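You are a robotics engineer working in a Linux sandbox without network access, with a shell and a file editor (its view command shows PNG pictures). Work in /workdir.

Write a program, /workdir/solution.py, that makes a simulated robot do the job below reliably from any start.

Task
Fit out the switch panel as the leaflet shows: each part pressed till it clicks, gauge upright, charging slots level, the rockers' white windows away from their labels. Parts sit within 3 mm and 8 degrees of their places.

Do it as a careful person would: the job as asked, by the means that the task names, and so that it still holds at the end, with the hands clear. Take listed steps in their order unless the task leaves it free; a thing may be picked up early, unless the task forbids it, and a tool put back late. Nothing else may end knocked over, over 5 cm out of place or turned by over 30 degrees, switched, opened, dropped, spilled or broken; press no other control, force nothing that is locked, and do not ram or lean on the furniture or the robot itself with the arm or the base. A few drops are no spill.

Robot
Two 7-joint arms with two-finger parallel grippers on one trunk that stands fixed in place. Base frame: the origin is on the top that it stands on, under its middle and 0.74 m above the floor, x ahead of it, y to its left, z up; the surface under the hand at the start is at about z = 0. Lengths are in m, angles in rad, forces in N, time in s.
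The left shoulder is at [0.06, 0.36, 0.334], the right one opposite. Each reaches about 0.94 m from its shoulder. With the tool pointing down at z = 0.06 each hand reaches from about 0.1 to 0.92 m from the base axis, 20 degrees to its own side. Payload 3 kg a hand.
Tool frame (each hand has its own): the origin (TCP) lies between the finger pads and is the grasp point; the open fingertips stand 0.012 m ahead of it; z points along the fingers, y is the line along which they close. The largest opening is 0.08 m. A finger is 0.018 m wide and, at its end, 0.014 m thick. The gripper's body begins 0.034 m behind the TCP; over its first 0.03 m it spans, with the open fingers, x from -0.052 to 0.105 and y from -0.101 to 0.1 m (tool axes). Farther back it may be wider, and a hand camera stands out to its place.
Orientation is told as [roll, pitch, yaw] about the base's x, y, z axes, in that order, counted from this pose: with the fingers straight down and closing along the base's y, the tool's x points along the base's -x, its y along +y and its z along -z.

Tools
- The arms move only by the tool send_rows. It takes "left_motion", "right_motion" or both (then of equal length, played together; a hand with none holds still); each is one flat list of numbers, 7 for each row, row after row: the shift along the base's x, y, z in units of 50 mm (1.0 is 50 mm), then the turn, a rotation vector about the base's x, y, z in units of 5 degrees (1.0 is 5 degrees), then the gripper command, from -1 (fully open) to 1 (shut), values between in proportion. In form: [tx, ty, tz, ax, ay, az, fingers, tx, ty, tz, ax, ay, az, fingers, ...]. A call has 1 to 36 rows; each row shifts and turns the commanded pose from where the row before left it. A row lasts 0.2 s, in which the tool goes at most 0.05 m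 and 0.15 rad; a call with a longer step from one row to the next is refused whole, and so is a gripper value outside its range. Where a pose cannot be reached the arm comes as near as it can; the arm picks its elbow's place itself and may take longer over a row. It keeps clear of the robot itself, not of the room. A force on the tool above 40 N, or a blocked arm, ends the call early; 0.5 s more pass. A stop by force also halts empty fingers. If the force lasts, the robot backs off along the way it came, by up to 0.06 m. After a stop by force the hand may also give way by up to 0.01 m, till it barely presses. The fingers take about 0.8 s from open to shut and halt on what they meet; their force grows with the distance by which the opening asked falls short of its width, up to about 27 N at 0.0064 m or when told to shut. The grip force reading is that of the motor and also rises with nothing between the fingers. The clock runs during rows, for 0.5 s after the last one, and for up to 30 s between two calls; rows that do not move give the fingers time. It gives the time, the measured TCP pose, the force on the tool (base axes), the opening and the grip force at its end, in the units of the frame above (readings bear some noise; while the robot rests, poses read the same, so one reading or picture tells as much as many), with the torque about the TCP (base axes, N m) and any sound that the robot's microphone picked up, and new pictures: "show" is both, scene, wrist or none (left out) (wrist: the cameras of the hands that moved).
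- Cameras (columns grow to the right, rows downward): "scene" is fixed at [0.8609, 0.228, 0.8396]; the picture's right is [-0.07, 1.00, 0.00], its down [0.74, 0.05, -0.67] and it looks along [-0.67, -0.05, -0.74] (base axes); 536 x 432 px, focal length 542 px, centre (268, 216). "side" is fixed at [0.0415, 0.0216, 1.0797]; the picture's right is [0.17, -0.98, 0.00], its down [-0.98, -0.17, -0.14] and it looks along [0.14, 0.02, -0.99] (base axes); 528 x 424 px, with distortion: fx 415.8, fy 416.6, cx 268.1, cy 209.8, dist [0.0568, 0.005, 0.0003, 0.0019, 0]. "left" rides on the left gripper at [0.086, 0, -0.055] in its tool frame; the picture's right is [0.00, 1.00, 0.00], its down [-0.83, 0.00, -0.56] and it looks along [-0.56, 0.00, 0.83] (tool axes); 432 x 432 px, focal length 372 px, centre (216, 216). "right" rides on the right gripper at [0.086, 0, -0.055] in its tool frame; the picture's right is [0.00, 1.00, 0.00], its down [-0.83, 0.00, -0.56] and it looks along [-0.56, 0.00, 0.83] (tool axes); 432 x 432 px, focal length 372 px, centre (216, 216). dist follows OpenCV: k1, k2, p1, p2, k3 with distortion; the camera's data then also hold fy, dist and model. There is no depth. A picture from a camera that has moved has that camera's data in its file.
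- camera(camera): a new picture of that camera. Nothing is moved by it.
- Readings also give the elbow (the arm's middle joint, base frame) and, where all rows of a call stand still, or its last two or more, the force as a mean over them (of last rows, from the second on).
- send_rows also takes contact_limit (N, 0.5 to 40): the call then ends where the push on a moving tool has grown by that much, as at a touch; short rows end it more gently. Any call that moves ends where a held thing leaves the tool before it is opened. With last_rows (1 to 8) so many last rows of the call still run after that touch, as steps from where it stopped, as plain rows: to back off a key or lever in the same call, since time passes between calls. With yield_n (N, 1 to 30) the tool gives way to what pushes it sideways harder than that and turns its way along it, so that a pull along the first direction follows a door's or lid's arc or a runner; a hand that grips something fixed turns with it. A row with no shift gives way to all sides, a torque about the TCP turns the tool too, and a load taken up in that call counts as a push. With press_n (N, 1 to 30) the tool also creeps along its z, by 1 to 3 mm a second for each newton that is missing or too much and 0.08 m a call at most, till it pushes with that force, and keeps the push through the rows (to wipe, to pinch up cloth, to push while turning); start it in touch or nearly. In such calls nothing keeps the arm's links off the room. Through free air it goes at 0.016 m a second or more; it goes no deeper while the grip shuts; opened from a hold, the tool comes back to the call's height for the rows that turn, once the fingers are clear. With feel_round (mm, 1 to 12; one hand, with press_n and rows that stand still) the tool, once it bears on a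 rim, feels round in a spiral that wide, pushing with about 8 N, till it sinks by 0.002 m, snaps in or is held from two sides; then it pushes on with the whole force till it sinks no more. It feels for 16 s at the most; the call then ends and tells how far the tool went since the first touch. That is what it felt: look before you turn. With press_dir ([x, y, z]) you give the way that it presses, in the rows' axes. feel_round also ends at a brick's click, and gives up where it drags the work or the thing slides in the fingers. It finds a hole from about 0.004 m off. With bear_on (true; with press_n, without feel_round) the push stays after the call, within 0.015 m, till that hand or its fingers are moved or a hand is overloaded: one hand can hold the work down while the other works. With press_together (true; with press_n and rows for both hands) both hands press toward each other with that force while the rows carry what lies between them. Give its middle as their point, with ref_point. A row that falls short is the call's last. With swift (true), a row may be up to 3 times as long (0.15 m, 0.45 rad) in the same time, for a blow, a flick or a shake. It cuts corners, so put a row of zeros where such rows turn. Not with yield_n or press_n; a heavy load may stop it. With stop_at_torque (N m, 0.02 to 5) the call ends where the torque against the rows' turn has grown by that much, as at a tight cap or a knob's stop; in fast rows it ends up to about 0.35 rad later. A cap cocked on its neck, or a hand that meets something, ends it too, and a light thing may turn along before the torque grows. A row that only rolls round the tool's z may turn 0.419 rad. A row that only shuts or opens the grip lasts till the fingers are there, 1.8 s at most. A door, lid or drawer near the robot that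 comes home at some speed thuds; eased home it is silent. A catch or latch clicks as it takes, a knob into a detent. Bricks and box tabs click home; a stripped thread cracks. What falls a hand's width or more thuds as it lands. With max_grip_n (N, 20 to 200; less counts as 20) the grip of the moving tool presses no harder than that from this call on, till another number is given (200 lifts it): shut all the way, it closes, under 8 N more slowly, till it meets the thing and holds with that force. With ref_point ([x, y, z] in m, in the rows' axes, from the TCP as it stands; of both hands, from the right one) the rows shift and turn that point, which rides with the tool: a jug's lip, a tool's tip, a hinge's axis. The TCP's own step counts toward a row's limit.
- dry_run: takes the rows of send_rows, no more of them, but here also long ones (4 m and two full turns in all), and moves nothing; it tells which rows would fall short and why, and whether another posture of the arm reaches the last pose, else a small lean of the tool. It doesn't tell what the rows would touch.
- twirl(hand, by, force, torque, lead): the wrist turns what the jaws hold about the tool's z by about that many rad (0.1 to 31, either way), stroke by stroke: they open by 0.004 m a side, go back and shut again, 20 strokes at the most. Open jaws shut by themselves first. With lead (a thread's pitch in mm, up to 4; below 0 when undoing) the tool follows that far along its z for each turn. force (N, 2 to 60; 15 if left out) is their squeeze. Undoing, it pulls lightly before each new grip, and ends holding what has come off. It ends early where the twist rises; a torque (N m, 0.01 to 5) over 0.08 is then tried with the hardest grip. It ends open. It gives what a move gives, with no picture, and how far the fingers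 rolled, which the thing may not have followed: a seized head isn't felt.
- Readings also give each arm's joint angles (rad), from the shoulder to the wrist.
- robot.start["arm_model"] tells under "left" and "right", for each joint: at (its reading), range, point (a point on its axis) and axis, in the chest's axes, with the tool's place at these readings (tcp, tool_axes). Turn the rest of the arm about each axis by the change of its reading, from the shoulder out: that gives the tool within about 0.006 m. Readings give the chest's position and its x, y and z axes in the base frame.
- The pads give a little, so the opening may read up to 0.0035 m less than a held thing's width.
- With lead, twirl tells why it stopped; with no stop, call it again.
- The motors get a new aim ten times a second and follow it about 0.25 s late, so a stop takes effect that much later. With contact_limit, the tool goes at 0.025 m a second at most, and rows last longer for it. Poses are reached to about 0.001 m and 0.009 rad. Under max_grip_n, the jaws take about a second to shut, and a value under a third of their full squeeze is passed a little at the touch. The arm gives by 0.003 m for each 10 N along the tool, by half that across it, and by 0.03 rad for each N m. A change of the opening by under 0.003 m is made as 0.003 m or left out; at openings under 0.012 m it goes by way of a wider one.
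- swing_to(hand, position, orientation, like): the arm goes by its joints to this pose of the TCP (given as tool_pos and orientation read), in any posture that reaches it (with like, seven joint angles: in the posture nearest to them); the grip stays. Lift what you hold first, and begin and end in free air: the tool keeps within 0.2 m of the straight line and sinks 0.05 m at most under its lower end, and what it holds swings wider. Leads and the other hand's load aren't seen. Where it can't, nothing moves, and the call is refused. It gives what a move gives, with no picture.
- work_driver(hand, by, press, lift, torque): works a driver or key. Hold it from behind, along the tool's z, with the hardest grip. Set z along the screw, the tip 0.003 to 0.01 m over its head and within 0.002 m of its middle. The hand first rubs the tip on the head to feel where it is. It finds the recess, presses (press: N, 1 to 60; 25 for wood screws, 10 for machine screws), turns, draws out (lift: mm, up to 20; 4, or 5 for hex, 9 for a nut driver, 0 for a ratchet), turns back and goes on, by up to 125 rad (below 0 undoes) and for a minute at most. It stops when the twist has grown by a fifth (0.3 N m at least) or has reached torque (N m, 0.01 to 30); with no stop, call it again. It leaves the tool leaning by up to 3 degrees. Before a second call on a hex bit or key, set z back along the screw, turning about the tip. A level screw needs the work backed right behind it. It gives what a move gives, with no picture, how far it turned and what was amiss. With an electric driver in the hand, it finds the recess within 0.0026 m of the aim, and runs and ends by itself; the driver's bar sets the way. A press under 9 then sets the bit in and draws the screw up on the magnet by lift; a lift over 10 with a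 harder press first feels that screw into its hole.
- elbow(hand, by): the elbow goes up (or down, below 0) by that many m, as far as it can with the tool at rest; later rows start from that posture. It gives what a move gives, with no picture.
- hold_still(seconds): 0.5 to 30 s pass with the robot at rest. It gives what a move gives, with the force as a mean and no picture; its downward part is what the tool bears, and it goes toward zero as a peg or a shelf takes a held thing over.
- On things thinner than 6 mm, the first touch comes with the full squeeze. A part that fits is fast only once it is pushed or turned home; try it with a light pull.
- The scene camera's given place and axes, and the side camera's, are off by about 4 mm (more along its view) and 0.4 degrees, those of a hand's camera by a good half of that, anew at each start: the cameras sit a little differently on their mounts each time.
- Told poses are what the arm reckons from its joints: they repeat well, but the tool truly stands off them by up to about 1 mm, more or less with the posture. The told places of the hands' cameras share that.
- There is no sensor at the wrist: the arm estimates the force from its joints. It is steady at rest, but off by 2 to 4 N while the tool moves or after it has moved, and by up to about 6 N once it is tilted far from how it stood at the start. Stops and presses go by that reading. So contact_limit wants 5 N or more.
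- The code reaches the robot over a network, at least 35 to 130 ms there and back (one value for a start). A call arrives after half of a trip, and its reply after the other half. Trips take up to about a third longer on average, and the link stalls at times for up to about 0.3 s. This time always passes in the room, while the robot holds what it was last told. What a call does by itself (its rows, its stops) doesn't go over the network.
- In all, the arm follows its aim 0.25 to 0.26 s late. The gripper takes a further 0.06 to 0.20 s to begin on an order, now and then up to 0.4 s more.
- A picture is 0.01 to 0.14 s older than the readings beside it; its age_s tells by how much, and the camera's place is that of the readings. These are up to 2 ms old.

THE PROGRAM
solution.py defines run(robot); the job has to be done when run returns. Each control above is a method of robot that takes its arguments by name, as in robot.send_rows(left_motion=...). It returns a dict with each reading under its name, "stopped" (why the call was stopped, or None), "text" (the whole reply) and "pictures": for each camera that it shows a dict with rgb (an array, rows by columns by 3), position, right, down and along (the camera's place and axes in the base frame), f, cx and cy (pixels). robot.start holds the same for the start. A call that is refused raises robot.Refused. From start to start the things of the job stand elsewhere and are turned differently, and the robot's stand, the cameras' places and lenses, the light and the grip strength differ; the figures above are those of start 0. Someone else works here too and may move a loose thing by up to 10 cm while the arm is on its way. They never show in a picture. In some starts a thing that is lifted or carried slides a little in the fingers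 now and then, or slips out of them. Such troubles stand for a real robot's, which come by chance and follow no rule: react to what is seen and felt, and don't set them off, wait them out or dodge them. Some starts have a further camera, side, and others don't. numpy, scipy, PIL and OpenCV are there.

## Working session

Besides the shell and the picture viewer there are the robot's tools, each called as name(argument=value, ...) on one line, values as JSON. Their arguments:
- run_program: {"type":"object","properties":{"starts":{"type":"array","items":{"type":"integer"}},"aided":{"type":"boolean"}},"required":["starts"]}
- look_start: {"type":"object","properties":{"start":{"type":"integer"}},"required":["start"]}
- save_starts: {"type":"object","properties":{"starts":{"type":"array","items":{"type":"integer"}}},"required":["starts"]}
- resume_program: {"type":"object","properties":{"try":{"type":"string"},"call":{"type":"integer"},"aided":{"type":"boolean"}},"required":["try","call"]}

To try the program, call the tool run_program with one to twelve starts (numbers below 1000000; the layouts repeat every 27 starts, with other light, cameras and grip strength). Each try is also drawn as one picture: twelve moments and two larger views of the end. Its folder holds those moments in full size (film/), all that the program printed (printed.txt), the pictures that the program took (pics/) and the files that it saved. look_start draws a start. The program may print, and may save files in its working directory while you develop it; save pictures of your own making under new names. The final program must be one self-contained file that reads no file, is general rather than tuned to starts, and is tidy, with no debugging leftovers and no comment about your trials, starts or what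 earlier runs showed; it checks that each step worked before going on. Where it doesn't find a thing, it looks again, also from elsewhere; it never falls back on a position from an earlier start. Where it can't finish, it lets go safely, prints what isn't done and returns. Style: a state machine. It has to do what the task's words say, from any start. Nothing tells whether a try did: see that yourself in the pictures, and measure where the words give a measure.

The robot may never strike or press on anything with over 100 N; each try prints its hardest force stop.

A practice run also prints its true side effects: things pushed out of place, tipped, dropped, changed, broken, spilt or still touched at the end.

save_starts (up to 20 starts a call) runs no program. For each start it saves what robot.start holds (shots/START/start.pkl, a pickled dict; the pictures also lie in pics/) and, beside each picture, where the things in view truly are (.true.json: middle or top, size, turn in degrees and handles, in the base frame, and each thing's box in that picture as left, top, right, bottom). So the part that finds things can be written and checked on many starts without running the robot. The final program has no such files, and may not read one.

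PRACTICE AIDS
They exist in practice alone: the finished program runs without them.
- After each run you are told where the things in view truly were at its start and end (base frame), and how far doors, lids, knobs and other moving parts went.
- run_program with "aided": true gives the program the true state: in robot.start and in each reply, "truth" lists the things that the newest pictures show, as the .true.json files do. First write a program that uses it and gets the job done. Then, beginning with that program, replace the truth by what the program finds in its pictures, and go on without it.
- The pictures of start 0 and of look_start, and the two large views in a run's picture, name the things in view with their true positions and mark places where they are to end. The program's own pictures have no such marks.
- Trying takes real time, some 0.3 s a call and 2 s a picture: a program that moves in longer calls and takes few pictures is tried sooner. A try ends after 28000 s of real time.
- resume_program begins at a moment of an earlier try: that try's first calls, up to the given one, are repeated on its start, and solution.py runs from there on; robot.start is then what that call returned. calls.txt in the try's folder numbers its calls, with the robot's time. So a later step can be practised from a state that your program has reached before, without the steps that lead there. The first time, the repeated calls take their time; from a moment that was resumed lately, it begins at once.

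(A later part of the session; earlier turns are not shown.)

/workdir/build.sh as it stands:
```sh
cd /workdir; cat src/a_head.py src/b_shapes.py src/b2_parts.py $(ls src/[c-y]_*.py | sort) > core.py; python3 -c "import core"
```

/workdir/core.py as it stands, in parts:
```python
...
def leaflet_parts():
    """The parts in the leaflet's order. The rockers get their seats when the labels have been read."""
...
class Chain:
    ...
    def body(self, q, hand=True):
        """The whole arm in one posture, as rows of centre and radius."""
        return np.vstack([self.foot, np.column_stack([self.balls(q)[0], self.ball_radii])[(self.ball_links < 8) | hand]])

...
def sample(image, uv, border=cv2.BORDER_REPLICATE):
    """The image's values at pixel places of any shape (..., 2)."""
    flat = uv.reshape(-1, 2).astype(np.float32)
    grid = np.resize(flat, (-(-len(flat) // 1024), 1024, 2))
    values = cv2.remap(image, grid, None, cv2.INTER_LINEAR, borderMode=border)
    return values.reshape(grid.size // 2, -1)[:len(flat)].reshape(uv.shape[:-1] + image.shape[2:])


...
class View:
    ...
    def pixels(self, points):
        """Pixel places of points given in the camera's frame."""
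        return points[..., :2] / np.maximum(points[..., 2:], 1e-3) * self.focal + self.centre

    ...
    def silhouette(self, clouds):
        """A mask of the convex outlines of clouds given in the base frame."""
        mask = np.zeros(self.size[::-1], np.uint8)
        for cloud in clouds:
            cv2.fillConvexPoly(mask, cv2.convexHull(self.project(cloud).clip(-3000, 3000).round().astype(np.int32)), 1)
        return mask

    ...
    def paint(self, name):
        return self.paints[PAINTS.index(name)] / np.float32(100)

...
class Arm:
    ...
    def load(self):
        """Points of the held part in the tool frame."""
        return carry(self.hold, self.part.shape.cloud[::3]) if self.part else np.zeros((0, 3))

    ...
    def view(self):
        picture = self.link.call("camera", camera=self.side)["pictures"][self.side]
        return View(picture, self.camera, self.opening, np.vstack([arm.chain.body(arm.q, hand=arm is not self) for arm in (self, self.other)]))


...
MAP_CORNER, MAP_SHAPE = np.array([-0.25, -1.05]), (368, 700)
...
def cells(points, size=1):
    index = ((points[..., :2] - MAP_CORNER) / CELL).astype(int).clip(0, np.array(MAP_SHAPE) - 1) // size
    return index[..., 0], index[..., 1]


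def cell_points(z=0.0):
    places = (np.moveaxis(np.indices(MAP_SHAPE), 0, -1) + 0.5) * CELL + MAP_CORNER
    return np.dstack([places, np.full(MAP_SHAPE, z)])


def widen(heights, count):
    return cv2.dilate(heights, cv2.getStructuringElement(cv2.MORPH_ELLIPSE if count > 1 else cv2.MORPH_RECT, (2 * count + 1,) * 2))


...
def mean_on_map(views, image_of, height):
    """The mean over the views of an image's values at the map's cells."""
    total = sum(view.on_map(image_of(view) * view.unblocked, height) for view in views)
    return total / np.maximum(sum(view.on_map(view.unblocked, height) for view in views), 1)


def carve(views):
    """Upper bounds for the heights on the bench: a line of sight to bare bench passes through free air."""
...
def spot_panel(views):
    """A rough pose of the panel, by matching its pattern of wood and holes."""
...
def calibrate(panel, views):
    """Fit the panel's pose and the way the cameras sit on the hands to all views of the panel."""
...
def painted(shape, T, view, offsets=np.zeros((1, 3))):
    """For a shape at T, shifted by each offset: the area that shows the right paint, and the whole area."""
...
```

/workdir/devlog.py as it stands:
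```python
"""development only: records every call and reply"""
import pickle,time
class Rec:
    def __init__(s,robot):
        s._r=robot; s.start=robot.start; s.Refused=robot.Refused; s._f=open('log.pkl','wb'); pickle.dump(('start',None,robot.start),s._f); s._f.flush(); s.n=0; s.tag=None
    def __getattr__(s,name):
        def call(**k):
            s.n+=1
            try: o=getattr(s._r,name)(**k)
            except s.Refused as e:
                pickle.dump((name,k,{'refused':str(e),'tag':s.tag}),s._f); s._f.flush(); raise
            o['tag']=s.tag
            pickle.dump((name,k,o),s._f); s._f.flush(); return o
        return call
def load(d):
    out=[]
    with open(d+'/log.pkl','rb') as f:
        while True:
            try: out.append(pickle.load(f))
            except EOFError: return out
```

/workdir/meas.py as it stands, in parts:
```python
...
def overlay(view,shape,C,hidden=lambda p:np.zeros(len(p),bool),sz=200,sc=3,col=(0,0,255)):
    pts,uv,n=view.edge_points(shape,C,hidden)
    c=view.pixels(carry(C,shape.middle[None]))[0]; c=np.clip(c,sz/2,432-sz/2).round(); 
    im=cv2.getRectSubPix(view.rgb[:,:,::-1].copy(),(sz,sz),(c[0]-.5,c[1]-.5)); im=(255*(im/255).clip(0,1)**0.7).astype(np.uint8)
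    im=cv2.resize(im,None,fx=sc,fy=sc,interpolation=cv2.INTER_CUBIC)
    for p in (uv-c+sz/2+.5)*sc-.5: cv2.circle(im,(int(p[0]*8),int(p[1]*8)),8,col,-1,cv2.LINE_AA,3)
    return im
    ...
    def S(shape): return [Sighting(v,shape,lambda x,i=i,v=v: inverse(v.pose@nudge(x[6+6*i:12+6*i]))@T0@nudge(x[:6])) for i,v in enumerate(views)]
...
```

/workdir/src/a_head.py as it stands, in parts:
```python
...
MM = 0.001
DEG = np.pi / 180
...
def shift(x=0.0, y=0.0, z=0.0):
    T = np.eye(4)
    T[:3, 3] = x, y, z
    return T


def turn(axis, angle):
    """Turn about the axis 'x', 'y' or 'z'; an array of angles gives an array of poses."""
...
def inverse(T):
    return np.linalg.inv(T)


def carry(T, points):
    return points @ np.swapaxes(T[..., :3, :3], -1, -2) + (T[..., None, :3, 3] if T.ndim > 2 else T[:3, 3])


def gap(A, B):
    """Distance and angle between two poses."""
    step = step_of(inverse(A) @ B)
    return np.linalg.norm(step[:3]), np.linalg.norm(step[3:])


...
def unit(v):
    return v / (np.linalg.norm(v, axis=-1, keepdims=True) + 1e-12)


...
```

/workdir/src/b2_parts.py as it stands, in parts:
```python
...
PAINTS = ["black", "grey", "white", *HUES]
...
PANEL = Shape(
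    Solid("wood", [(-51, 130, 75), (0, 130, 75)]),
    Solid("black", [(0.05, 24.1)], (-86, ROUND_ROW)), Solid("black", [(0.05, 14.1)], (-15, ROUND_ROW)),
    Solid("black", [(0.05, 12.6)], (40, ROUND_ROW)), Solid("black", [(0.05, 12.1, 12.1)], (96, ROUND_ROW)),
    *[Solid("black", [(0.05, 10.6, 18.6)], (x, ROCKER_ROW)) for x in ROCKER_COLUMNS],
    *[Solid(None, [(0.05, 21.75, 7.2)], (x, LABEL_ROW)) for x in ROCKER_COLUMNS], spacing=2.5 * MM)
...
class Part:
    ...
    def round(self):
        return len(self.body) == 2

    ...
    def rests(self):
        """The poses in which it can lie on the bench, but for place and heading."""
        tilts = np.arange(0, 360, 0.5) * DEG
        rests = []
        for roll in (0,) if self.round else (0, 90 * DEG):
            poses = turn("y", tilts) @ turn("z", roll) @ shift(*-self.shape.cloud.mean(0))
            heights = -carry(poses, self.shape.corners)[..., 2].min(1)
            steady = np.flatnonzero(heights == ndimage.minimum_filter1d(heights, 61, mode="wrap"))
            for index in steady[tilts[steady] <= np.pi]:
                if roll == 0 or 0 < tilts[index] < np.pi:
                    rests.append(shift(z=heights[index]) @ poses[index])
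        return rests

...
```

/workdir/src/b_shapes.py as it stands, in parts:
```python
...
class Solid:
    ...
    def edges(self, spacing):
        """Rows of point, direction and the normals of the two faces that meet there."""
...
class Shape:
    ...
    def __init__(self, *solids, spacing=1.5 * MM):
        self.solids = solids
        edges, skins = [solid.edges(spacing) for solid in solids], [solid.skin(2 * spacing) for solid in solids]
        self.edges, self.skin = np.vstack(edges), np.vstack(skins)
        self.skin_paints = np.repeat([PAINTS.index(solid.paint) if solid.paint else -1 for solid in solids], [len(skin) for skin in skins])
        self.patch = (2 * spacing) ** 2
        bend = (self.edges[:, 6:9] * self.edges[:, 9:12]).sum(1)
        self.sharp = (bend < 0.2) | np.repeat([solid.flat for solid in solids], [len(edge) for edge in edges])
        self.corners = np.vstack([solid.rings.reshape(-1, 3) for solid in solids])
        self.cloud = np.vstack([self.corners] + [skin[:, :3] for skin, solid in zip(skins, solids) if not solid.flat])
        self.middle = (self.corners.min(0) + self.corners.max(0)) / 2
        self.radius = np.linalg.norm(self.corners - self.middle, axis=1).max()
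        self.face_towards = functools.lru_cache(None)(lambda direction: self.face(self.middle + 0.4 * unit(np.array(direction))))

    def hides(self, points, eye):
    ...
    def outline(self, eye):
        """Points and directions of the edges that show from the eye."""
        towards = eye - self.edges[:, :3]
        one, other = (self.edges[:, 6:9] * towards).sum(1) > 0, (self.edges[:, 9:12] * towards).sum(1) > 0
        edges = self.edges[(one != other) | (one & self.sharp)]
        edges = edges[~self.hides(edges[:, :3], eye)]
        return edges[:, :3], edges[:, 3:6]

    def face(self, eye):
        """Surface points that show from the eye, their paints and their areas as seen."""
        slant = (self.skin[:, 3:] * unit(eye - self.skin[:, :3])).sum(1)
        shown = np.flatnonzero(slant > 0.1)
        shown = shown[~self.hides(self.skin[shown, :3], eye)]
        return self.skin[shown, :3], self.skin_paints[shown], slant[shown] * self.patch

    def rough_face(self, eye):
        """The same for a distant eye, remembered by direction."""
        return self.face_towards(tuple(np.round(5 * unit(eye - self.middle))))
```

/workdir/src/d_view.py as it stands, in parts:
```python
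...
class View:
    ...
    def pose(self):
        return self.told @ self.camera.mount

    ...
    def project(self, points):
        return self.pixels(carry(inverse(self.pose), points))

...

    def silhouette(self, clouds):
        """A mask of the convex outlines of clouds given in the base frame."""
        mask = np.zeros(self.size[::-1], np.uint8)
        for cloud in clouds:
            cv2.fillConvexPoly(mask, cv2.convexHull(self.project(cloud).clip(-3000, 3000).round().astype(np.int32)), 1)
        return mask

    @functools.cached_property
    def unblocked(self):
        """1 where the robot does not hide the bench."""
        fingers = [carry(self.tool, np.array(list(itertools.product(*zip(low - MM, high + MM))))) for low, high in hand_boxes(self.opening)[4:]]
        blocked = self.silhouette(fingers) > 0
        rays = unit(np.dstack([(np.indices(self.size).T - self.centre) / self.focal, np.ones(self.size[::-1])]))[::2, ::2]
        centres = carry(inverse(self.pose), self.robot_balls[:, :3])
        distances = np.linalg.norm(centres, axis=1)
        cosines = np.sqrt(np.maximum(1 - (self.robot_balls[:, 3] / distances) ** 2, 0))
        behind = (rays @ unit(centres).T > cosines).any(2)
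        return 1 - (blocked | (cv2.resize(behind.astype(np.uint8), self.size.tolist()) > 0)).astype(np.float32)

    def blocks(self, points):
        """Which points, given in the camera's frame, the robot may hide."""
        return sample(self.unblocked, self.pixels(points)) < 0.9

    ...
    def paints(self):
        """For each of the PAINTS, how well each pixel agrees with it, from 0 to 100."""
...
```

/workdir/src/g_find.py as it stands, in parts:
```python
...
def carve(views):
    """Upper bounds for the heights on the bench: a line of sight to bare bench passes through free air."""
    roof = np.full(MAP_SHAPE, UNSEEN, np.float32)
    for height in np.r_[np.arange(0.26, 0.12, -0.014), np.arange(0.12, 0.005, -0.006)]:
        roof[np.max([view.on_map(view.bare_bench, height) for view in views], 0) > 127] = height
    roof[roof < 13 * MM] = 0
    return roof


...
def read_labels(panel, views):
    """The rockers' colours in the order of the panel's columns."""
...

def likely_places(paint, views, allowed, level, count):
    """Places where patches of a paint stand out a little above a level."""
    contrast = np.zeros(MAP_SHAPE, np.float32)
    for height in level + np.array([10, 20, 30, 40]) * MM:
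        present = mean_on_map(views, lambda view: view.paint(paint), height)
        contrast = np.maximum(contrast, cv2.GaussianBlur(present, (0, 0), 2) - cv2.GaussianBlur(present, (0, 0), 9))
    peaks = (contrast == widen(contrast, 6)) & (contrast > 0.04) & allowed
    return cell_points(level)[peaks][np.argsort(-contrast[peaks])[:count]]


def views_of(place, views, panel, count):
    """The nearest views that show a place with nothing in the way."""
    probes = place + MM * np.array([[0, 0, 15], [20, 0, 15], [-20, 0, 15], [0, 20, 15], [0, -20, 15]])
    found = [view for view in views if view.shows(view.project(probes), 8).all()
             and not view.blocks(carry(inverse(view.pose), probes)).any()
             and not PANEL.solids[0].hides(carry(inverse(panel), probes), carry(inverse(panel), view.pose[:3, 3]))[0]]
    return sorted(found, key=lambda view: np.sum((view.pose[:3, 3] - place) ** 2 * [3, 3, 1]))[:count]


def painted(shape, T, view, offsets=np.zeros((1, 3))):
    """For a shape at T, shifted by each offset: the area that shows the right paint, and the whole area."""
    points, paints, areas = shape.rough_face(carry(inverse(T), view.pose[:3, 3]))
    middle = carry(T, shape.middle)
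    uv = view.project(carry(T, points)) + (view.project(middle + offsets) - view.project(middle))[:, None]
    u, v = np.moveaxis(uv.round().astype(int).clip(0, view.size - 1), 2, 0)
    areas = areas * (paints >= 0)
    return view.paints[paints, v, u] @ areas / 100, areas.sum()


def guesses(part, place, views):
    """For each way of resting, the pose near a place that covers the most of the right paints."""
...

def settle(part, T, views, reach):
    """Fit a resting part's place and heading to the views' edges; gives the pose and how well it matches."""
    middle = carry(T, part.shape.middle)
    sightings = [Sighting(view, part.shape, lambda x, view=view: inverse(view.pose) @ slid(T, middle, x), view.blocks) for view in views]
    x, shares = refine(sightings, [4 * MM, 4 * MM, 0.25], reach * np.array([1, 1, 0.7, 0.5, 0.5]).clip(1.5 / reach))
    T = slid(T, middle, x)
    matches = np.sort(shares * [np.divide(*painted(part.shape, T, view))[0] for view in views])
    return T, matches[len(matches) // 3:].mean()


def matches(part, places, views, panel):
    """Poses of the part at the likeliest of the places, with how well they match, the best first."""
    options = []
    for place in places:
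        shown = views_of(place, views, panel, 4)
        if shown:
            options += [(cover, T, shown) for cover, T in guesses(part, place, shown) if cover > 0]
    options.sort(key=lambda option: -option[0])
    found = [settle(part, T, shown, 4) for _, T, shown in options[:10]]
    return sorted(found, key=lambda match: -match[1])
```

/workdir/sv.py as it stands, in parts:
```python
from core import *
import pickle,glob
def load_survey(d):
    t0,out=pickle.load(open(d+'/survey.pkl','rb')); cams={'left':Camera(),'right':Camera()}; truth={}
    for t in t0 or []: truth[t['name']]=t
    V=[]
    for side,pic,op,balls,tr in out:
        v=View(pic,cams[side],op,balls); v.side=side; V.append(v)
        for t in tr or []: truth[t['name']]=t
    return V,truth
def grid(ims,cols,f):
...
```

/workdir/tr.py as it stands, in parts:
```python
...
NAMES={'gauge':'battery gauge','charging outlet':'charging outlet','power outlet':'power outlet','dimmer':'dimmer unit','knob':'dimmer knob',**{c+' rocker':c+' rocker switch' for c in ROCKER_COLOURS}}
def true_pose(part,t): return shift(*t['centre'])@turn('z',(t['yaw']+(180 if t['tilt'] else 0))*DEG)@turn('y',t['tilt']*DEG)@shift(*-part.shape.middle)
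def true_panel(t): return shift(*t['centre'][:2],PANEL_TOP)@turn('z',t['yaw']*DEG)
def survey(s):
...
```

```bash
cd /workdir && cat > t17.py <<'E'
import json,glob,numpy as np
N=['battery gauge','charging outlet','power outlet','dimmer unit','dimmer knob','red rocker switch','green rocker switch','blue rocker switch','yellow rocker switch']
out=[]
for s in range(27):
    th={}
    for f in glob.glob(f'shots/{s}/pics/*.true.json'):
        for t in json.load(open(f))['things']: th[t['name']]=t
    c=np.array(th['switch panel']['centre'][:2]); d=[np.linalg.norm(np.array(th[n]['centre'][:2])-c) for n in N]
    out.append(f'{s}:({c[0]:.2f},{c[1]:.2f},{th["switch panel"]["yaw"]:.0f}) {max(d):.2f}')
print(' | '.join(out))
E
python3 t17.py; cat > t18.py <<'E'
from tr import *
import sys
parts=leaflet_parts(); ims=[]
for s in map(int,sys.argv[1:]):
    V,truth=survey(s); P,sc=spot_panel(V); P,sh=calibrate(P,V); roof=carve(V)
    o=np.dstack([mean_on_map(V,lambda v:v.rgb[...,k],0.015) for k in (2,1,0)]).astype(np.uint8)
    im=cv2.applyColorMap((np.sqrt(roof/0.27)*255).astype(np.uint8),cv2.COLORMAP_TURBO)
    for x in (o,im):
        x=cv2.resize(x,None,fx=1.5,fy=1.5,interpolation=cv2.INTER_NEAREST)
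        for p in parts:
            c=np.array(cells(np.array(truth[NAMES[p.name]]['centre'])))*1.5; cv2.putText(x,p.name[0]+p.name[2],(int(c[1]),int(c[0])),0,0.4,(255,255,255))
        ims.append(x[100:450,120:930])
grid(ims,2,'v/a.png')
E
python3 t18.py 28 29 32
```

```text
0:(0.35,0.15,179) 0.40 | 1:(0.26,-0.10,-20) 0.36 | 2:(0.28,-0.09,-90) 0.29 | 3:(0.28,-0.32,-90) 0.32 | 4:(0.28,0.17,-88) 0.30 | 5:(0.29,-0.13,-1) 0.40 | 6:(0.27,-0.01,-90) 0.28 | 7:(0.23,-0.04,10) 0.36 | 8:(0.28,0.13,-177) 0.31 | 9:(0.27,-0.01,-90) 0.38 | 10:(0.29,-0.17,-80) 0.40 | 11:(0.21,0.04,177) 0.30 | 12:(0.26,-0.04,87) 0.37 | 13:(0.27,-0.01,-90) 0.27 | 14:(0.27,-0.01,-90) 0.36 | 15:(0.20,-0.02,177) 0.31 | 16:(0.28,-0.06,-90) 0.37 | 17:(0.27,0.09,-90) 0.33 | 18:(0.20,-0.03,2) 0.35 | 19:(0.24,0.04,12) 0.33 | 20:(0.35,-0.09,-1) 0.38 | 21:(0.20,-0.02,-17) 0.39 | 22:(0.27,-0.12,-90) 0.40 | 23:(0.27,0.09,-90) 0.30 | 24:(0.24,-0.03,-173) 0.26 | 25:(0.23,0.11,172) 0.41 | 26:(0.17,-0.64,-4) 0.48
```

View /workdir/v/a.png

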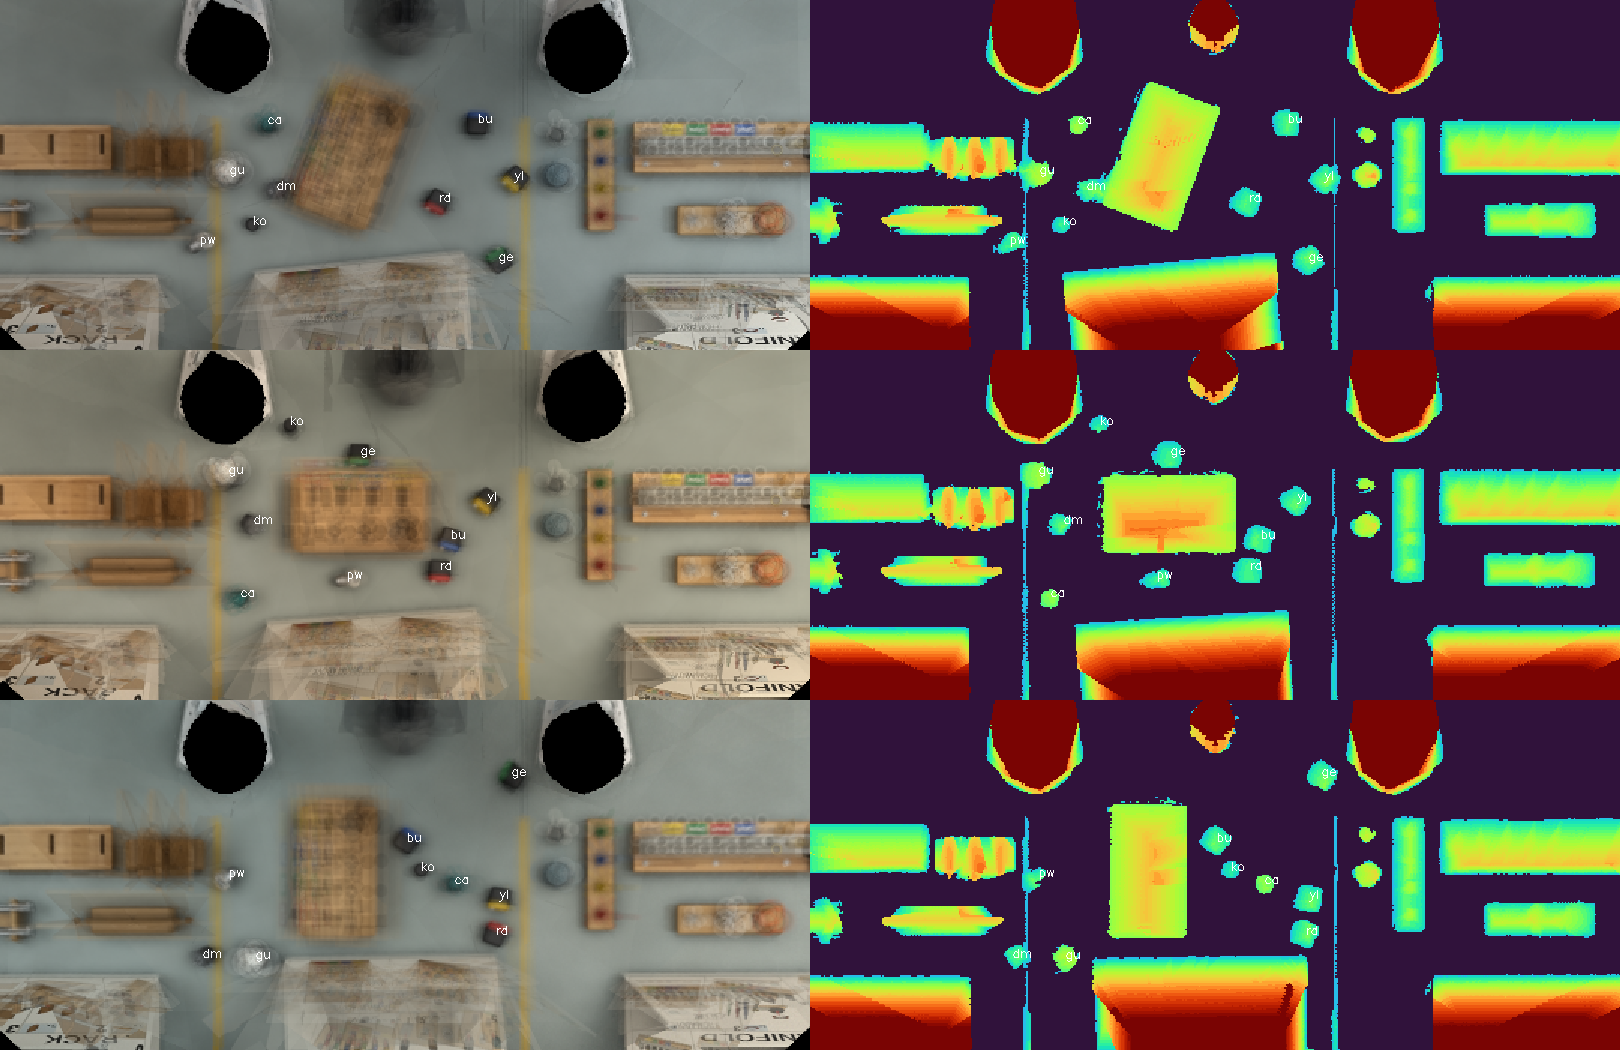

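```bash
cd /workdir && python3 - <<'E'
p='/workdir/src/b2_parts.py'; s=open(p).read()
s=s.replace("for roll in (0,) if self.round else (0, 90 * DEG):\n            poses","for roll in (0,) if self.body[1] == self.body[-1] else (0, 90 * DEG):\n            poses")
open(p,'w').write(s)
p='/workdir/src/g_find.py'; s=open(p).read()
a=s.index('def likely_places'); b=s.index('def views_of')
s=s[:a]+'''def likely_places(paint, views, known, allowed, level):
    """Places where patches of a paint stand out a little above a level, the known clouds aside."""
    images = {view: view.paint(paint) * (1 - widen(view.silhouette(known), 2)) for view in views}
    contrast = np.zeros(MAP_SHAPE, np.float32)
    for height in level + np.array([10, 20, 30, 40]) * MM:
        present = mean_on_map(views, images.get, height)
        contrast = np.maximum(contrast, cv2.GaussianBlur(present, (0, 0), 2) - cv2.GaussianBlur(present, (0, 0), 9))
    peaks = (contrast == widen(contrast, 5)) & (contrast > 0.04) & allowed
    return cell_points(level)[peaks][np.argsort(-contrast[peaks])[:12]]


'''+s[b:]
a=s.index('def matches')
s=s[:a]+'''def matches(part, places, views, panel):
    """Poses of the part at these places, with how well they match, the best first."""
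    found = []
    for place in places:
        shown = views_of(place, views, panel, 4)
        if shown:
            found += [settle(part, T, shown, 4) for cover, T in guesses(part, place, shown) if cover > 0]
    return sorted(found, key=lambda match: -match[1])


'''
s=s.replace('''    roof[roof < 13 * MM] = 0
    return roof
''','''    tape = widen(mean_on_map(views, lambda view: view.paint("yellow"), 0), 2) > 0.5
    roof[roof < np.where(tape, 28 * MM, 13 * MM)] = 0
    return np.maximum(roof, widen(roof * (roof > 0.13), 4))
''')
open(p,'w').write(s)
E
sh build.sh; cat > t16.py <<'E'
from tr import *
import sys,time
parts=leaflet_parts()
for s in map(int,sys.argv[1:]):
    V,truth=survey(s); t=time.time(); P,sc=spot_panel(V); P,sh=calibrate(P,V); P0=true_panel(truth['switch panel'])
    print(s,'panel',round(sc,2),round(sh,2),np.round(np.array(gap(P,P0))/[MM,DEG],1),read_labels(P,V)==['yellow', 'blue', 'green', 'red'],end=' ')
    roof=carve(V); inp=carry(inverse(P),cell_points()); allowed=(widen(roof,3)>0)&(roof<0.12)&((abs(inp[...,0])>0.13)|(abs(inp[...,1])>0.075))&(np.hypot(inp[...,0],inp[...,1])<0.65)
    known=[carry(P,PANEL.corners)]
    for p in sorted(parts,key=lambda p:-PAINTS.index(p.paint)):
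        pl=likely_places(p.paint,V,known,allowed,0); T0=true_pose(p,truth[NAMES[p.name]]); c=carry(T0,p.shape.middle)
        d=np.linalg.norm(pl[:,:2]-c[:2],axis=1)
        M=matches(p,pl,V,P); err=[(np.linalg.norm(carry(T,p.shape.middle)-c)*1e3,np.arccos(np.clip(abs(T[:3,2]@T0[:3,2]) if p.name=='knob' else T[:3,2]@T0[:3,2],-1,1))/DEG) for T,m in M]
        good=[m for (T,m),e in zip(M,err) if e[0]<5 and e[1]<6]+[0]; bad=[m for (T,m),e in zip(M,err) if not(e[0]<5 and e[1]<6)]+[0]
        print(f'{p.name[:3]} #{d.argmin() if len(d) else -1} {good[0]:.2f}/{bad[0]:.2f}','!!'+str(np.round(err[0])) if good[0]<=bad[0] and err else '',end='')
        if M: known.append(carry(M[0][0],p.shape.corners))
    print(f'{time.time()-t:.0f}s')
E
(python3 t16.py 27 28 29 30 31 32 33 > v/o1.txt & python3 t16.py 34 35 36 37 38 39 40 > v/o2.txt; wait); cat v/o1.txt v/o2.txt
```

```text
27 panel 1.82 0.89 [1.6 0.2] True yel #1 0.63/0.31 gre #0 0.76/0.44 cha #0 0.85/0.22 blu #0 0.70/0.44 red #0 0.79/0.38 gau #3 0.66/0.28 pow #3 0.67/0.48 dim #0 0.75/0.48 kno #0 0.87/0.44 30s
28 panel 1.66 0.85 [1.4 0.4] True yel #1 0.63/0.39 gre #0 0.71/0.30 cha #0 0.84/0.00 blu #0 0.79/0.45 red #0 0.67/0.40 gau #1 0.63/0.31 pow #1 0.77/0.44 dim #5 0.00/0.45 !![740.  76.]kno #0 0.84/0.44 29s
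29 panel 1.74 0.86 [1.7 0.1] True yel #1 0.70/0.40 gre #1 0.71/0.31 cha #0 0.78/0.27 blu #0 0.72/0.46 red #0 0.71/0.32 gau #2 0.57/0.30 pow #1 0.81/0.43 dim #3 0.74/0.42 kno #0 0.87/0.50 29s
30 panel 1.75 0.89 [1.  0.2] True yel #1 0.68/0.41 gre #0 0.77/0.40 cha #0 0.82/0.19 blu #0 0.74/0.34 red #0 0.62/0.36 gau #2 0.70/0.27 pow #1 0.79/0.42 dim #3 0.67/0.32 kno #0 0.84/0.51 29s
31 panel 1.75 0.88 [0.4 0.3] True yel #1 0.72/0.28 gre #0 0.82/0.44 cha #0 0.87/0.27 blu #0 0.80/0.47 red #1 0.72/0.44 gau #2 0.70/0.27 pow #1 0.68/0.51 dim #3 0.70/0.55 kno #0 0.88/0.42 29s
32 panel 1.78 0.87 [1.3 0.5] True yel #1 0.65/0.35 gre #0 0.74/0.43 cha #0 0.76/0.00 blu #0 0.82/0.50 red #0 0.67/0.31 gau #2 0.67/0.24 pow #0 0.72/0.43 dim #1 0.74/0.36 kno #0 0.81/0.43 27s
33 panel 1.78 0.88 [0.8 0.2] True yel #1 0.67/0.39 gre #0 0.76/0.34 cha #0 0.88/0.25 blu #0 0.80/0.53 red #0 0.66/0.43 gau #3 0.63/0.28 pow #2 0.72/0.44 dim #2 0.75/0.49 kno #0 0.90/0.51 28s
34 panel 1.74 0.84 [1.  0.4] True yel #1 0.71/0.36 gre #0 0.72/0.34 cha #0 0.86/0.09 blu #0 0.77/0.38 red #0 0.74/0.39 gau #0 0.67/0.32 pow #1 0.73/0.42 dim #3 0.74/0.41 kno #0 0.85/0.45 27s
35 panel 1.77 0.85 [1.5 0.5] True yel #1 0.70/0.49 gre #0 0.74/0.50 cha #0 0.87/0.25 blu #0 0.75/0.51 red #0 0.62/0.35 gau #3 0.70/0.28 pow #1 0.69/0.51 dim #1 0.72/0.45 kno #1 0.86/0.52 30s
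36 panel 1.77 0.87 [1.3 0.1] True yel #1 0.72/0.36 gre #0 0.66/0.43 cha #0 0.83/0.22 blu #0 0.65/0.32 red #0 0.71/0.37 gau #3 0.67/0.34 pow #2 0.61/0.42 dim #2 0.70/0.40 kno #0 0.85/0.52 31s
37 panel 1.67 0.85 [0.9 0.1] True yel #1 0.81/0.40 gre #0 0.78/0.38 cha #0 0.87/0.28 blu #0 0.75/0.36 red #0 0.74/0.45 gau #2 0.64/0.32 pow #1 0.72/0.44 dim #4 0.70/0.43 kno #0 0.90/0.46 27s
38 panel 1.77 0.83 [0.4 0.1] True yel #1 0.80/0.50 gre #0 0.83/0.32 cha #0 0.78/0.00 blu #0 0.79/0.44 red #0 0.71/0.45 gau #3 0.70/0.28 pow #2 0.65/0.41 dim #3 0.59/0.47 kno #0 0.94/0.58 28s
39 panel 1.76 0.91 [0.2 0.2] True yel #1 0.76/0.31 gre #0 0.69/0.41 cha #0 0.83/0.21 blu #0 0.77/0.42 red #0 0.74/0.44 gau #1 0.66/0.31 pow #1 0.56/0.41 dim #3 0.61/0.38 kno #0 0.93/0.58 28s
40 panel 1.72 0.86 [1.2 0.1] True yel #1 0.64/0.37 gre #0 0.66/0.38 cha #0 0.82/0.00 blu #0 0.77/0.37 red #0 0.73/0.40 gau #4 0.57/0.25 pow #2 0.66/0.39 dim #4 0.62/0.37 kno #0 0.86/0.58 30s
```

```bash
cd /workdir && cat > t19.py <<'E'
from tr import *
from meas import overlay
import sys
s=int(sys.argv[1]); p=[p for p in leaflet_parts() if p.name.startswith(sys.argv[2])][0]
V,truth=survey(s); P,sc=spot_panel(V); P,sh=calibrate(P,V); T0=true_pose(p,truth[NAMES[p.name]]); c=carry(T0,p.shape.middle); print(truth[NAMES[p.name]])
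vs=views_of(c*[1,1,0],V,P,6); print([np.divide(*painted(p.shape,T0,v)) for v in vs],settle(p,T0,vs[:4],4)[1]); print([(g[0],carry(g[1],p.shape.middle)-c) for g in guesses(p,c*[1,1,0],vs[:4])])
grid([overlay(v,p.shape,inverse(v.pose)@T0,sz=100,sc=2.6) for v in vs],6,'v/a.png')
E
python3 t19.py 28 dimmer
```

```text
{'name': 'dimmer unit', 'centre': [0.33, -0.258, 0.016], 'size': [0.034, 0.034, 0.044], 'yaw': 111.0, 'tilt': 76, 'foot_top_z': [-0.005, 0.038]}
[array([0.7795]), array([0.8904]), array([0.7408]), array([0.9038]), array([0.9096]), array([0.8269])] 0.6790830478565142
[(np.float64(0.0003583779474581703), array([-0.   ,  0.   ,  0.006])), (np.float64(0.00046113418545012637), array([-0.0001,  0.0116,  0.0004])), (np.float64(0.0004233360896710452), array([-0.    ,  0.0197,  0.0022]))]
```

View /workdir/v/a.png

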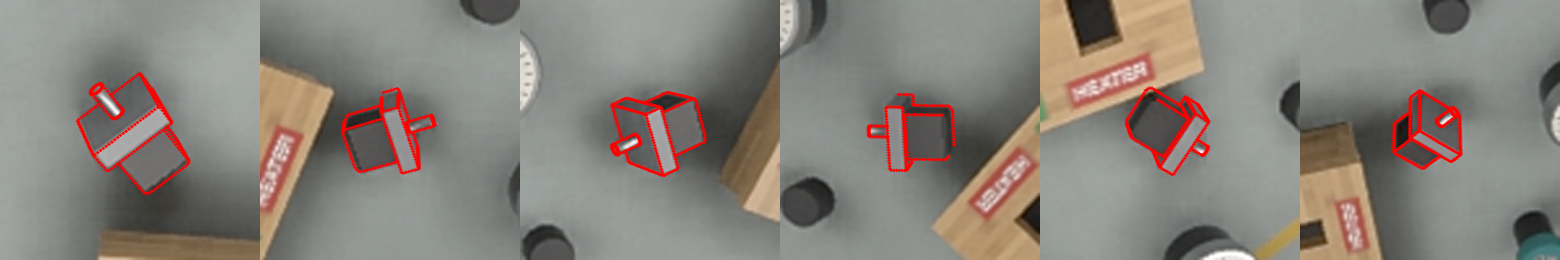

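```bash
cd /workdir && python3 - <<'E'
p='/workdir/src/b_shapes.py'; s=open(p).read()
s=s.replace('''        self.face_towards = functools.lru_cache(None)(lambda direction: self.face(self.middle + 0.4 * unit(np.array(direction))))
''','''        self.aspects = {}
''')
a=s.index('    def rough_face')
s=s[:a]+'''    def aspect(self, eye):
        """Roughly the face and the outline for a distant eye, remembered by direction."""
        direction = tuple(np.round(5 * unit(eye - self.middle)))
        if direction not in self.aspects:
            eye = self.middle + 0.4 * unit(np.array(direction))
            self.aspects[direction] = self.face(eye), [values[::2] for values in self.outline(eye)]
        return self.aspects[direction]


'''
open(p,'w').write(s)
p='/workdir/src/d_view.py'; s=open(p).read()
s=s.replace('''    @functools.cached_property
    def bare_bench(self):''','''    @functools.cached_property
    def grain(self):
        """The direction of the edges near each pixel, as a complex number of twice their angle."""
        slope = (cv2.Sobel(self.smooth, -1, 1, 0) + 1j * cv2.Sobel(self.smooth, -1, 0, 1)) / 8
        return ndimage.gaussian_filter(-(slope ** 2).sum(2) / ((abs(slope) ** 2).sum(2) + 80), 1.2)

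    @functools.cached_property
    def bare_bench(self):''')
open(p,'w').write(s)
p='/workdir/src/g_find.py'; s=open(p).read()
a=s.index('def painted'); b=s.index('def settle')
s=s[:a]+'''def likeness(shape, T, view, offsets=np.zeros((1, 3))):
    """For a shape at T, shifted by each offset: how well its paints agree with a view, and how well its edges."""
    (points, paints, areas), (edges, directions) = shape.aspect(carry(inverse(T), view.pose[:3, 3]))
    middle = carry(T, shape.middle)
    moves = (view.project(middle + offsets) - view.project(middle))[:, None]

    def rows_and_columns(places):
        return tuple(np.moveaxis((view.project(carry(T, places)) + moves).round().astype(int).clip(0, view.size - 1), 2, 0)[::-1])

    areas = areas * (paints >= 0)
    along_edges = unit(view.project(carry(T, edges + MM * directions)) - view.project(carry(T, edges))) @ [1, -1j]
    return (view.paints[(paints, *rows_and_columns(points))] @ areas / areas.sum() / 100,
            (view.grain[rows_and_columns(edges)] @ along_edges ** 2).real / len(edges))


def guesses(part, place, views):
    """For each way of resting, the pose near a place that looks the most like the views."""
    offsets = MM * np.array(list(itertools.product(range(-21, 22, 3), range(-21, 22, 3), [0])))
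    for rest in part.rests:
        options = []
        for angle in (0,) if part.round and abs(rest[2, 2]) > 0.99 else range(0, 360, 15):
            T = shift(*place) @ turn("z", angle * DEG) @ rest
            scores = np.mean([np.prod(likeness(part.shape, T, view, offsets), 0) for view in views], 0)
            options.append((scores.max(), shift(*offsets[scores.argmax()]) @ T))
        yield max(options, key=lambda option: option[0])


'''+s[b:]
s=s.replace("[np.divide(*painted(part.shape, T, view))[0] for view in views]","[likeness(part.shape, T, view)[0][0] for view in views]")
a=s.index('def matches')
s=s[:a]+'''def matches(part, places, views, panel):
    """Poses of the part at the likeliest of these places, with how well they match, the best first."""
    options = []
    for place in places:
        shown = views_of(place, views, panel, 4)
        if shown:
            options += [(score, T, shown) for score, T in guesses(part, place, shown)]
    options.sort(key=lambda option: -option[0])
    return sorted([settle(part, T, shown, 4) for _, T, shown in options[:8]], key=lambda match: -match[1])


'''
open(p,'w').write(s)
E
sh build.sh; (python3 t16.py 27 28 29 30 31 32 33 > v/o1.txt & python3 t16.py 34 35 36 37 38 39 40 > v/o2.txt; wait); cat v/o1.txt v/o2.txt | cut -c38-
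```

```text
Still running in the background as job /tmp/bash_jobs.1000/147851eb0423 (pid 2809).
```

```bash
cd /workdir && kill -- -$(cat /tmp/bash_jobs.1000/147851eb0423/pid); sleep 1; cat v/o1.txt v/o2.txt | cut -c38-; export OPENBLAS_NUM_THREADS=1; timeout 300 python3 -m cProfile -s tottime t16.py 28 | head -24 | cut -c1-220
```

```text
28 panel 1.66 0.85 [1.4 0.4] True yel #1 0.62/0.39 gre #0 0.71/0.33 cha #0 0.84/0.20 blu #0 0.79/0.45 red #0 0.67/0.40 gau #1 0.63/0.27 pow #1 0.77/0.45 dim #5 0.68/0.37 kno #0 0.83/0.45 51s
         8540731 function calls (8522861 primitive calls) in 52.534 seconds

   Ordered by: internal time

   ncalls  tottime  percall  cumtime  percall filename:lineno(function)
    34916   14.305    0.000   28.293    0.001 core.py:1021(rows_and_columns)
    37886   10.199    0.000   10.275    0.000 _methods.py:98(_clip)
    17458    7.758    0.000   40.876    0.002 core.py:1015(likeness)
      240    2.195    0.009    2.195    0.009 {filter2D}
     2376    2.084    0.001    2.084    0.001 {warpPerspective}
   163946    2.041    0.000    2.041    0.000 {method 'reduce' of 'numpy.ufunc' objects}
   180123    1.197    0.000    1.197    0.000 {method 'astype' of 'numpy.ndarray' objects}
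   220602    1.098    0.000    1.396    0.000 core.py:66(carry)
   114137    0.981    0.000    0.981    0.000 core.py:512(pixels)
    17283    0.766    0.000    1.441    0.000 core.py:142(hides)
    53573    0.715    0.000    0.715    0.000 {method 'round' of 'numpy.ndarray' objects}
   137839    0.702    0.000    1.532    0.000 _linalg.py:557(inv)
     2376    0.690    0.000    2.848    0.001 core.py:583(on_map)
     1466    0.452    0.000    1.318    0.001 core.py:603(nearest_edges)
      132    0.241    0.002    0.241    0.002 core.py:85(wrap)
    60406    0.238    0.000    0.633    0.000 _linalg.py:2623(norm)
       22    0.231    0.011    0.324    0.015 core.py:529(unblocked)
      138    0.220    0.002    0.220    0.002 {GaussianBlur}
```

```bash
cd /workdir && python3 - <<'E'
p='/workdir/src/g_find.py'; s=open(p).read()
a=s.index('def likeness'); b=s.index('def guesses')
s=s[:a]+'''def likeness(shape, T, view, offsets=np.zeros((1, 3))):
    """For a shape at T, shifted by each offset: how well its paints agree with a view, and how well its edges."""
    C = inverse(view.pose) @ T
    (points, paints, areas), (edges, directions) = shape.aspect(inverse(C)[:3, 3])
    middle, strides = carry(T, shape.middle), np.array([1, view.size[0]])
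    moves = (view.project(middle + offsets) - view.project(middle)).round().astype(int) @ strides
    face, outline, ahead = (view.pixels(carry(C, places)) for places in (points, edges, edges + MM * directions))
    agreements = view.paints.take(moves[:, None] + face.round().astype(int) @ strides + paints * view.size.prod(), mode="clip")
    grain = view.grain.take(moves[:, None] + outline.round().astype(int) @ strides, mode="clip")
    weights = areas * (paints >= 0)
    return (agreements * weights).sum(1) / weights.sum() / 100, (grain * (unit(ahead - outline) @ [1, -1j]) ** 2).real.mean(1)


'''+s[b:]
open(p,'w').write(s)
p='/workdir/src/b_shapes.py'; s=open(p).read()
s=s.replace("self.aspects[direction] = self.face(eye), [values[::2] for values in self.outline(eye)]","self.aspects[direction] = [[values[::2] for values in part] for part in (self.face(eye), self.outline(eye))]")
open(p,'w').write(s)
E
sh build.sh; export OPENBLAS_NUM_THREADS=1; (timeout 500 python3 t16.py 27 28 29 30 31 32 33 > v/o1.txt & timeout 500 python3 t16.py 34 35 36 37 38 39 40 > v/o2.txt; wait); cat v/o1.txt v/o2.txt | cut -c1-3,38-
```

```text
27  #1 0.63/0.28 gre #0 0.77/0.47 cha #0 0.85/0.23 blu #0 0.70/0.43 red #0 0.79/0.52 gau #3 0.67/0.28 pow #3 0.67/0.48 dim #0 0.74/0.49 kno #0 0.86/0.51 18s
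28  #1 0.63/0.39 gre #0 0.71/0.33 cha #0 0.84/0.21 blu #0 0.80/0.46 red #0 0.68/0.40 gau #1 0.63/0.27 pow #1 0.77/0.45 dim #5 0.68/0.37 kno #0 0.84/0.42 15s
29  #1 0.69/0.40 gre #1 0.71/0.35 cha #0 0.79/0.25 blu #0 0.73/0.43 red #0 0.71/0.45 gau #2 0.56/0.26 pow #1 0.81/0.42 dim #3 0.72/0.35 kno #0 0.89/0.54 15s
30  #1 0.68/0.42 gre #0 0.77/0.39 cha #0 0.82/0.18 blu #0 0.74/0.31 red #0 0.63/0.35 gau #2 0.71/0.24 pow #1 0.79/0.39 dim #3 0.67/0.35 kno #0 0.83/0.49 15s
31  #1 0.72/0.36 gre #0 0.83/0.45 cha #0 0.86/0.25 blu #0 0.80/0.47 red #1 0.74/0.44 gau #2 0.69/0.25 pow #1 0.69/0.50 dim #3 0.71/0.56 kno #0 0.88/0.48 15s
32  #1 0.65/0.37 gre #0 0.74/0.43 cha #0 0.77/0.18 blu #0 0.82/0.54 red #0 0.67/0.42 gau #2 0.67/0.25 pow #0 0.71/0.40 dim #1 0.72/0.35 kno #0 0.81/0.47 15s
33  #1 0.68/0.45 gre #0 0.77/0.42 cha #0 0.87/0.28 blu #0 0.81/0.55 red #0 0.66/0.43 gau #3 0.64/0.25 pow #2 0.72/0.47 dim #2 0.74/0.42 kno #0 0.91/0.60 16s
34  #1 0.71/0.40 gre #0 0.72/0.32 cha #0 0.87/0.37 blu #0 0.78/0.43 red #0 0.74/0.40 gau #0 0.66/0.30 pow #1 0.73/0.40 dim #3 0.74/0.36 kno #0 0.84/0.47 16s
35  #1 0.71/0.39 gre #0 0.74/0.50 cha #0 0.88/0.20 blu #0 0.74/0.51 red #0 0.63/0.39 gau #3 0.70/0.27 pow #1 0.69/0.43 dim #1 0.71/0.44 kno #1 0.87/0.54 16s
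36  #1 0.72/0.39 gre #0 0.67/0.40 cha #0 0.83/0.18 blu #0 0.65/0.33 red #0 0.71/0.40 gau #3 0.67/0.28 pow #2 0.61/0.42 dim #2 0.70/0.40 kno #0 0.87/0.52 16s
37  #1 0.82/0.44 gre #0 0.78/0.39 cha #0 0.86/0.18 blu #0 0.75/0.39 red #0 0.73/0.44 gau #2 0.64/0.31 pow #1 0.71/0.47 dim #4 0.70/0.42 kno #0 0.89/0.49 14s
38  #1 0.80/0.50 gre #0 0.83/0.45 cha #0 0.78/0.17 blu #0 0.79/0.51 red #0 0.71/0.51 gau #3 0.69/0.28 pow #2 0.66/0.42 dim #3 0.59/0.26 kno #0 0.94/0.59 15s
39  #1 0.77/0.39 gre #0 0.70/0.43 cha #0 0.84/0.19 blu #0 0.77/0.42 red #0 0.74/0.39 gau #1 0.66/0.29 pow #1 0.55/0.43 dim #3 0.59/0.38 kno #0 0.94/0.56 15s
40  #1 0.63/0.37 gre #0 0.67/0.40 cha #0 0.82/0.14 blu #0 0.77/0.40 red #0 0.73/0.40 gau #4 0.57/0.26 pow #2 0.65/0.43 dim #4 0.60/0.40 kno #0 0.86/0.51 16s
```

```bash
cd /workdir && df -h . | tail -1 && cat > t20.py <<'E'
from tr import *
from meas import getviews
from devlog import load
parts=leaflet_parts(); rows=[]
def top(view,T,z,R,n=120):
    g=np.linspace(-R,R,n)*MM; pts=np.dstack([*np.meshgrid(g,-g),np.full((n,n),z*MM)])
    return sample(view.rgb,view.project(carry(T,pts)))[:,:,::-1].clip(0,255).astype(np.uint8)
ims=[]
for pi,z,R in ((0,11,30),(1,11.3,20),(5,14.2,24)):
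    p=parts[pi]
    for s in range(27,41):
        V,truth=survey(s); P=true_panel(truth['switch panel']); T=true_pose(p,truth[NAMES[p.name]]); c=carry(T,p.shape.middle)
        vs=views_of(c*[1,1,0],V,P,9); vs.sort(key=lambda v:-unit(v.pose[:3,3]-c)@T[:3,2]/np.linalg.norm(v.pose[:3,3]-c))
        ims.append(np.vstack([top(v,settle(p,T,[v],5)[0] if pi==5 else shift(*(carry(settle(p,T,[v],5)[0],p.shape.middle)-c))@T,z,R,112) for v in vs[:2]]))
grid(ims,14,'v/a.png')
E
OPENBLAS_NUM_THREADS=1 python3 t20.py
```

```text
/dev/vda        252G  2.0G   80G   3% /
```

View /workdir/v/a.png

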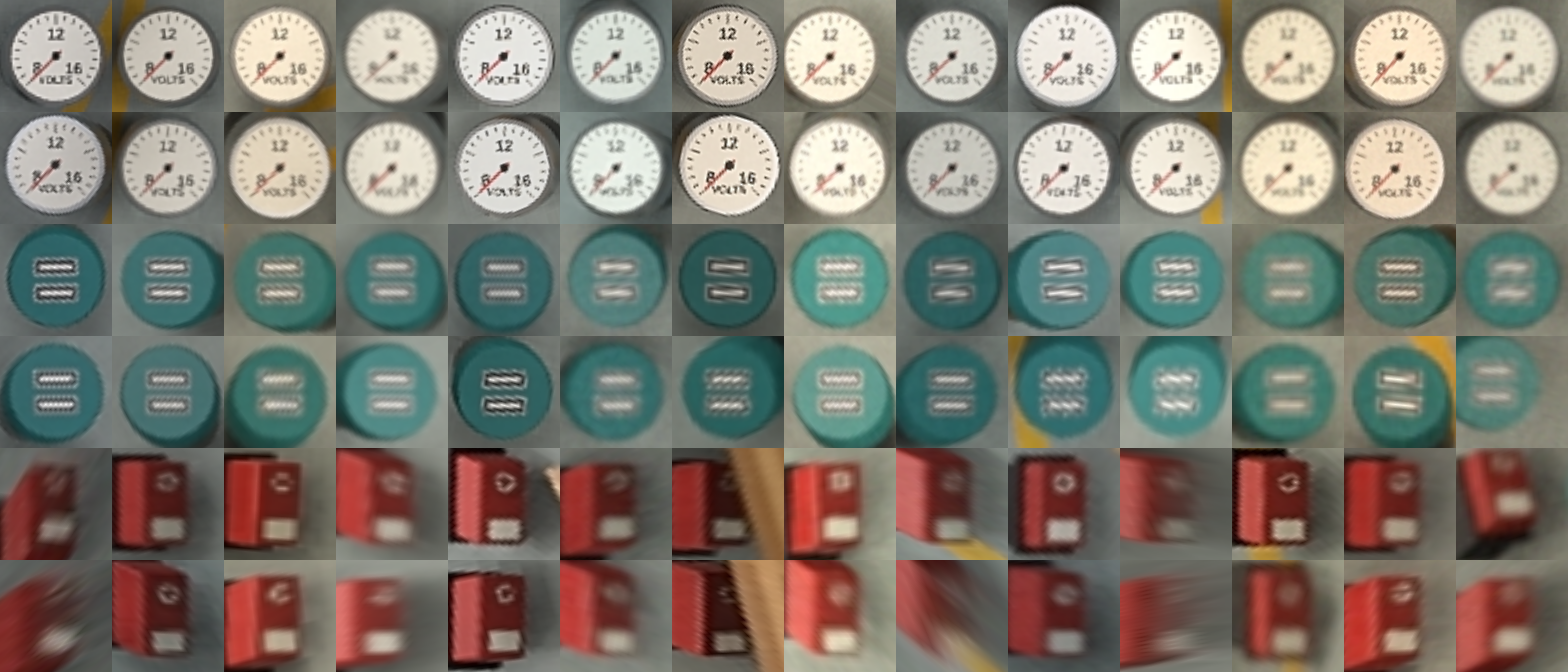

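```bash
cd /workdir && cat > t21.py <<'E'
from tr import *
from meas import getviews
from devlog import load
parts=leaflet_parts()
def top(view,T,z,R,n=120):
    g=np.linspace(-R,R,n)*MM; pts=np.dstack([*np.meshgrid(g,-g),np.full((n,n),z*MM)])
    return sample(view.rgb,view.project(carry(T,pts)))[:,:,::-1].clip(0,255)
ims=[]; S={s:survey(s) for s in range(27,41)}
for pi,z,R in ((0,11,30),(1,11.3,20),(5,14.2,25)):
    p=parts[pi]; acc=[]
    for s,(V,truth) in S.items():
        P=true_panel(truth['switch panel']); T=true_pose(p,truth[NAMES[p.name]]); c=carry(T,p.shape.middle)
        vs=views_of(c*[1,1,0],V,P,9); vs.sort(key=lambda v:-unit(v.pose[:3,3]-c)@T[:3,2]/np.linalg.norm(v.pose[:3,3]-c))
        for v in vs[:3]:
            U,m=settle(p,T,[v],5)
            if m>0.55: acc.append(top(v,U if pi==5 else shift(*(carry(U,p.shape.middle)-c))@T,z,R,501))
    im=np.mean(acc,0); im=im+1.5*(im-cv2.GaussianBlur(im,(0,0),8)); im=im.clip(0,255).astype(np.uint8)
    for k in range(-R,R+1,5):
        x=int((k+R)/(2*R)*500); im[x,::6]=(255,0,0); im[::6,x]=(255,0,0)
    ims.append(im)
grid(ims,3,'v/a.png')
E
OPENBLAS_NUM_THREADS=1 python3 t21.py
```

```text
(no output)
```

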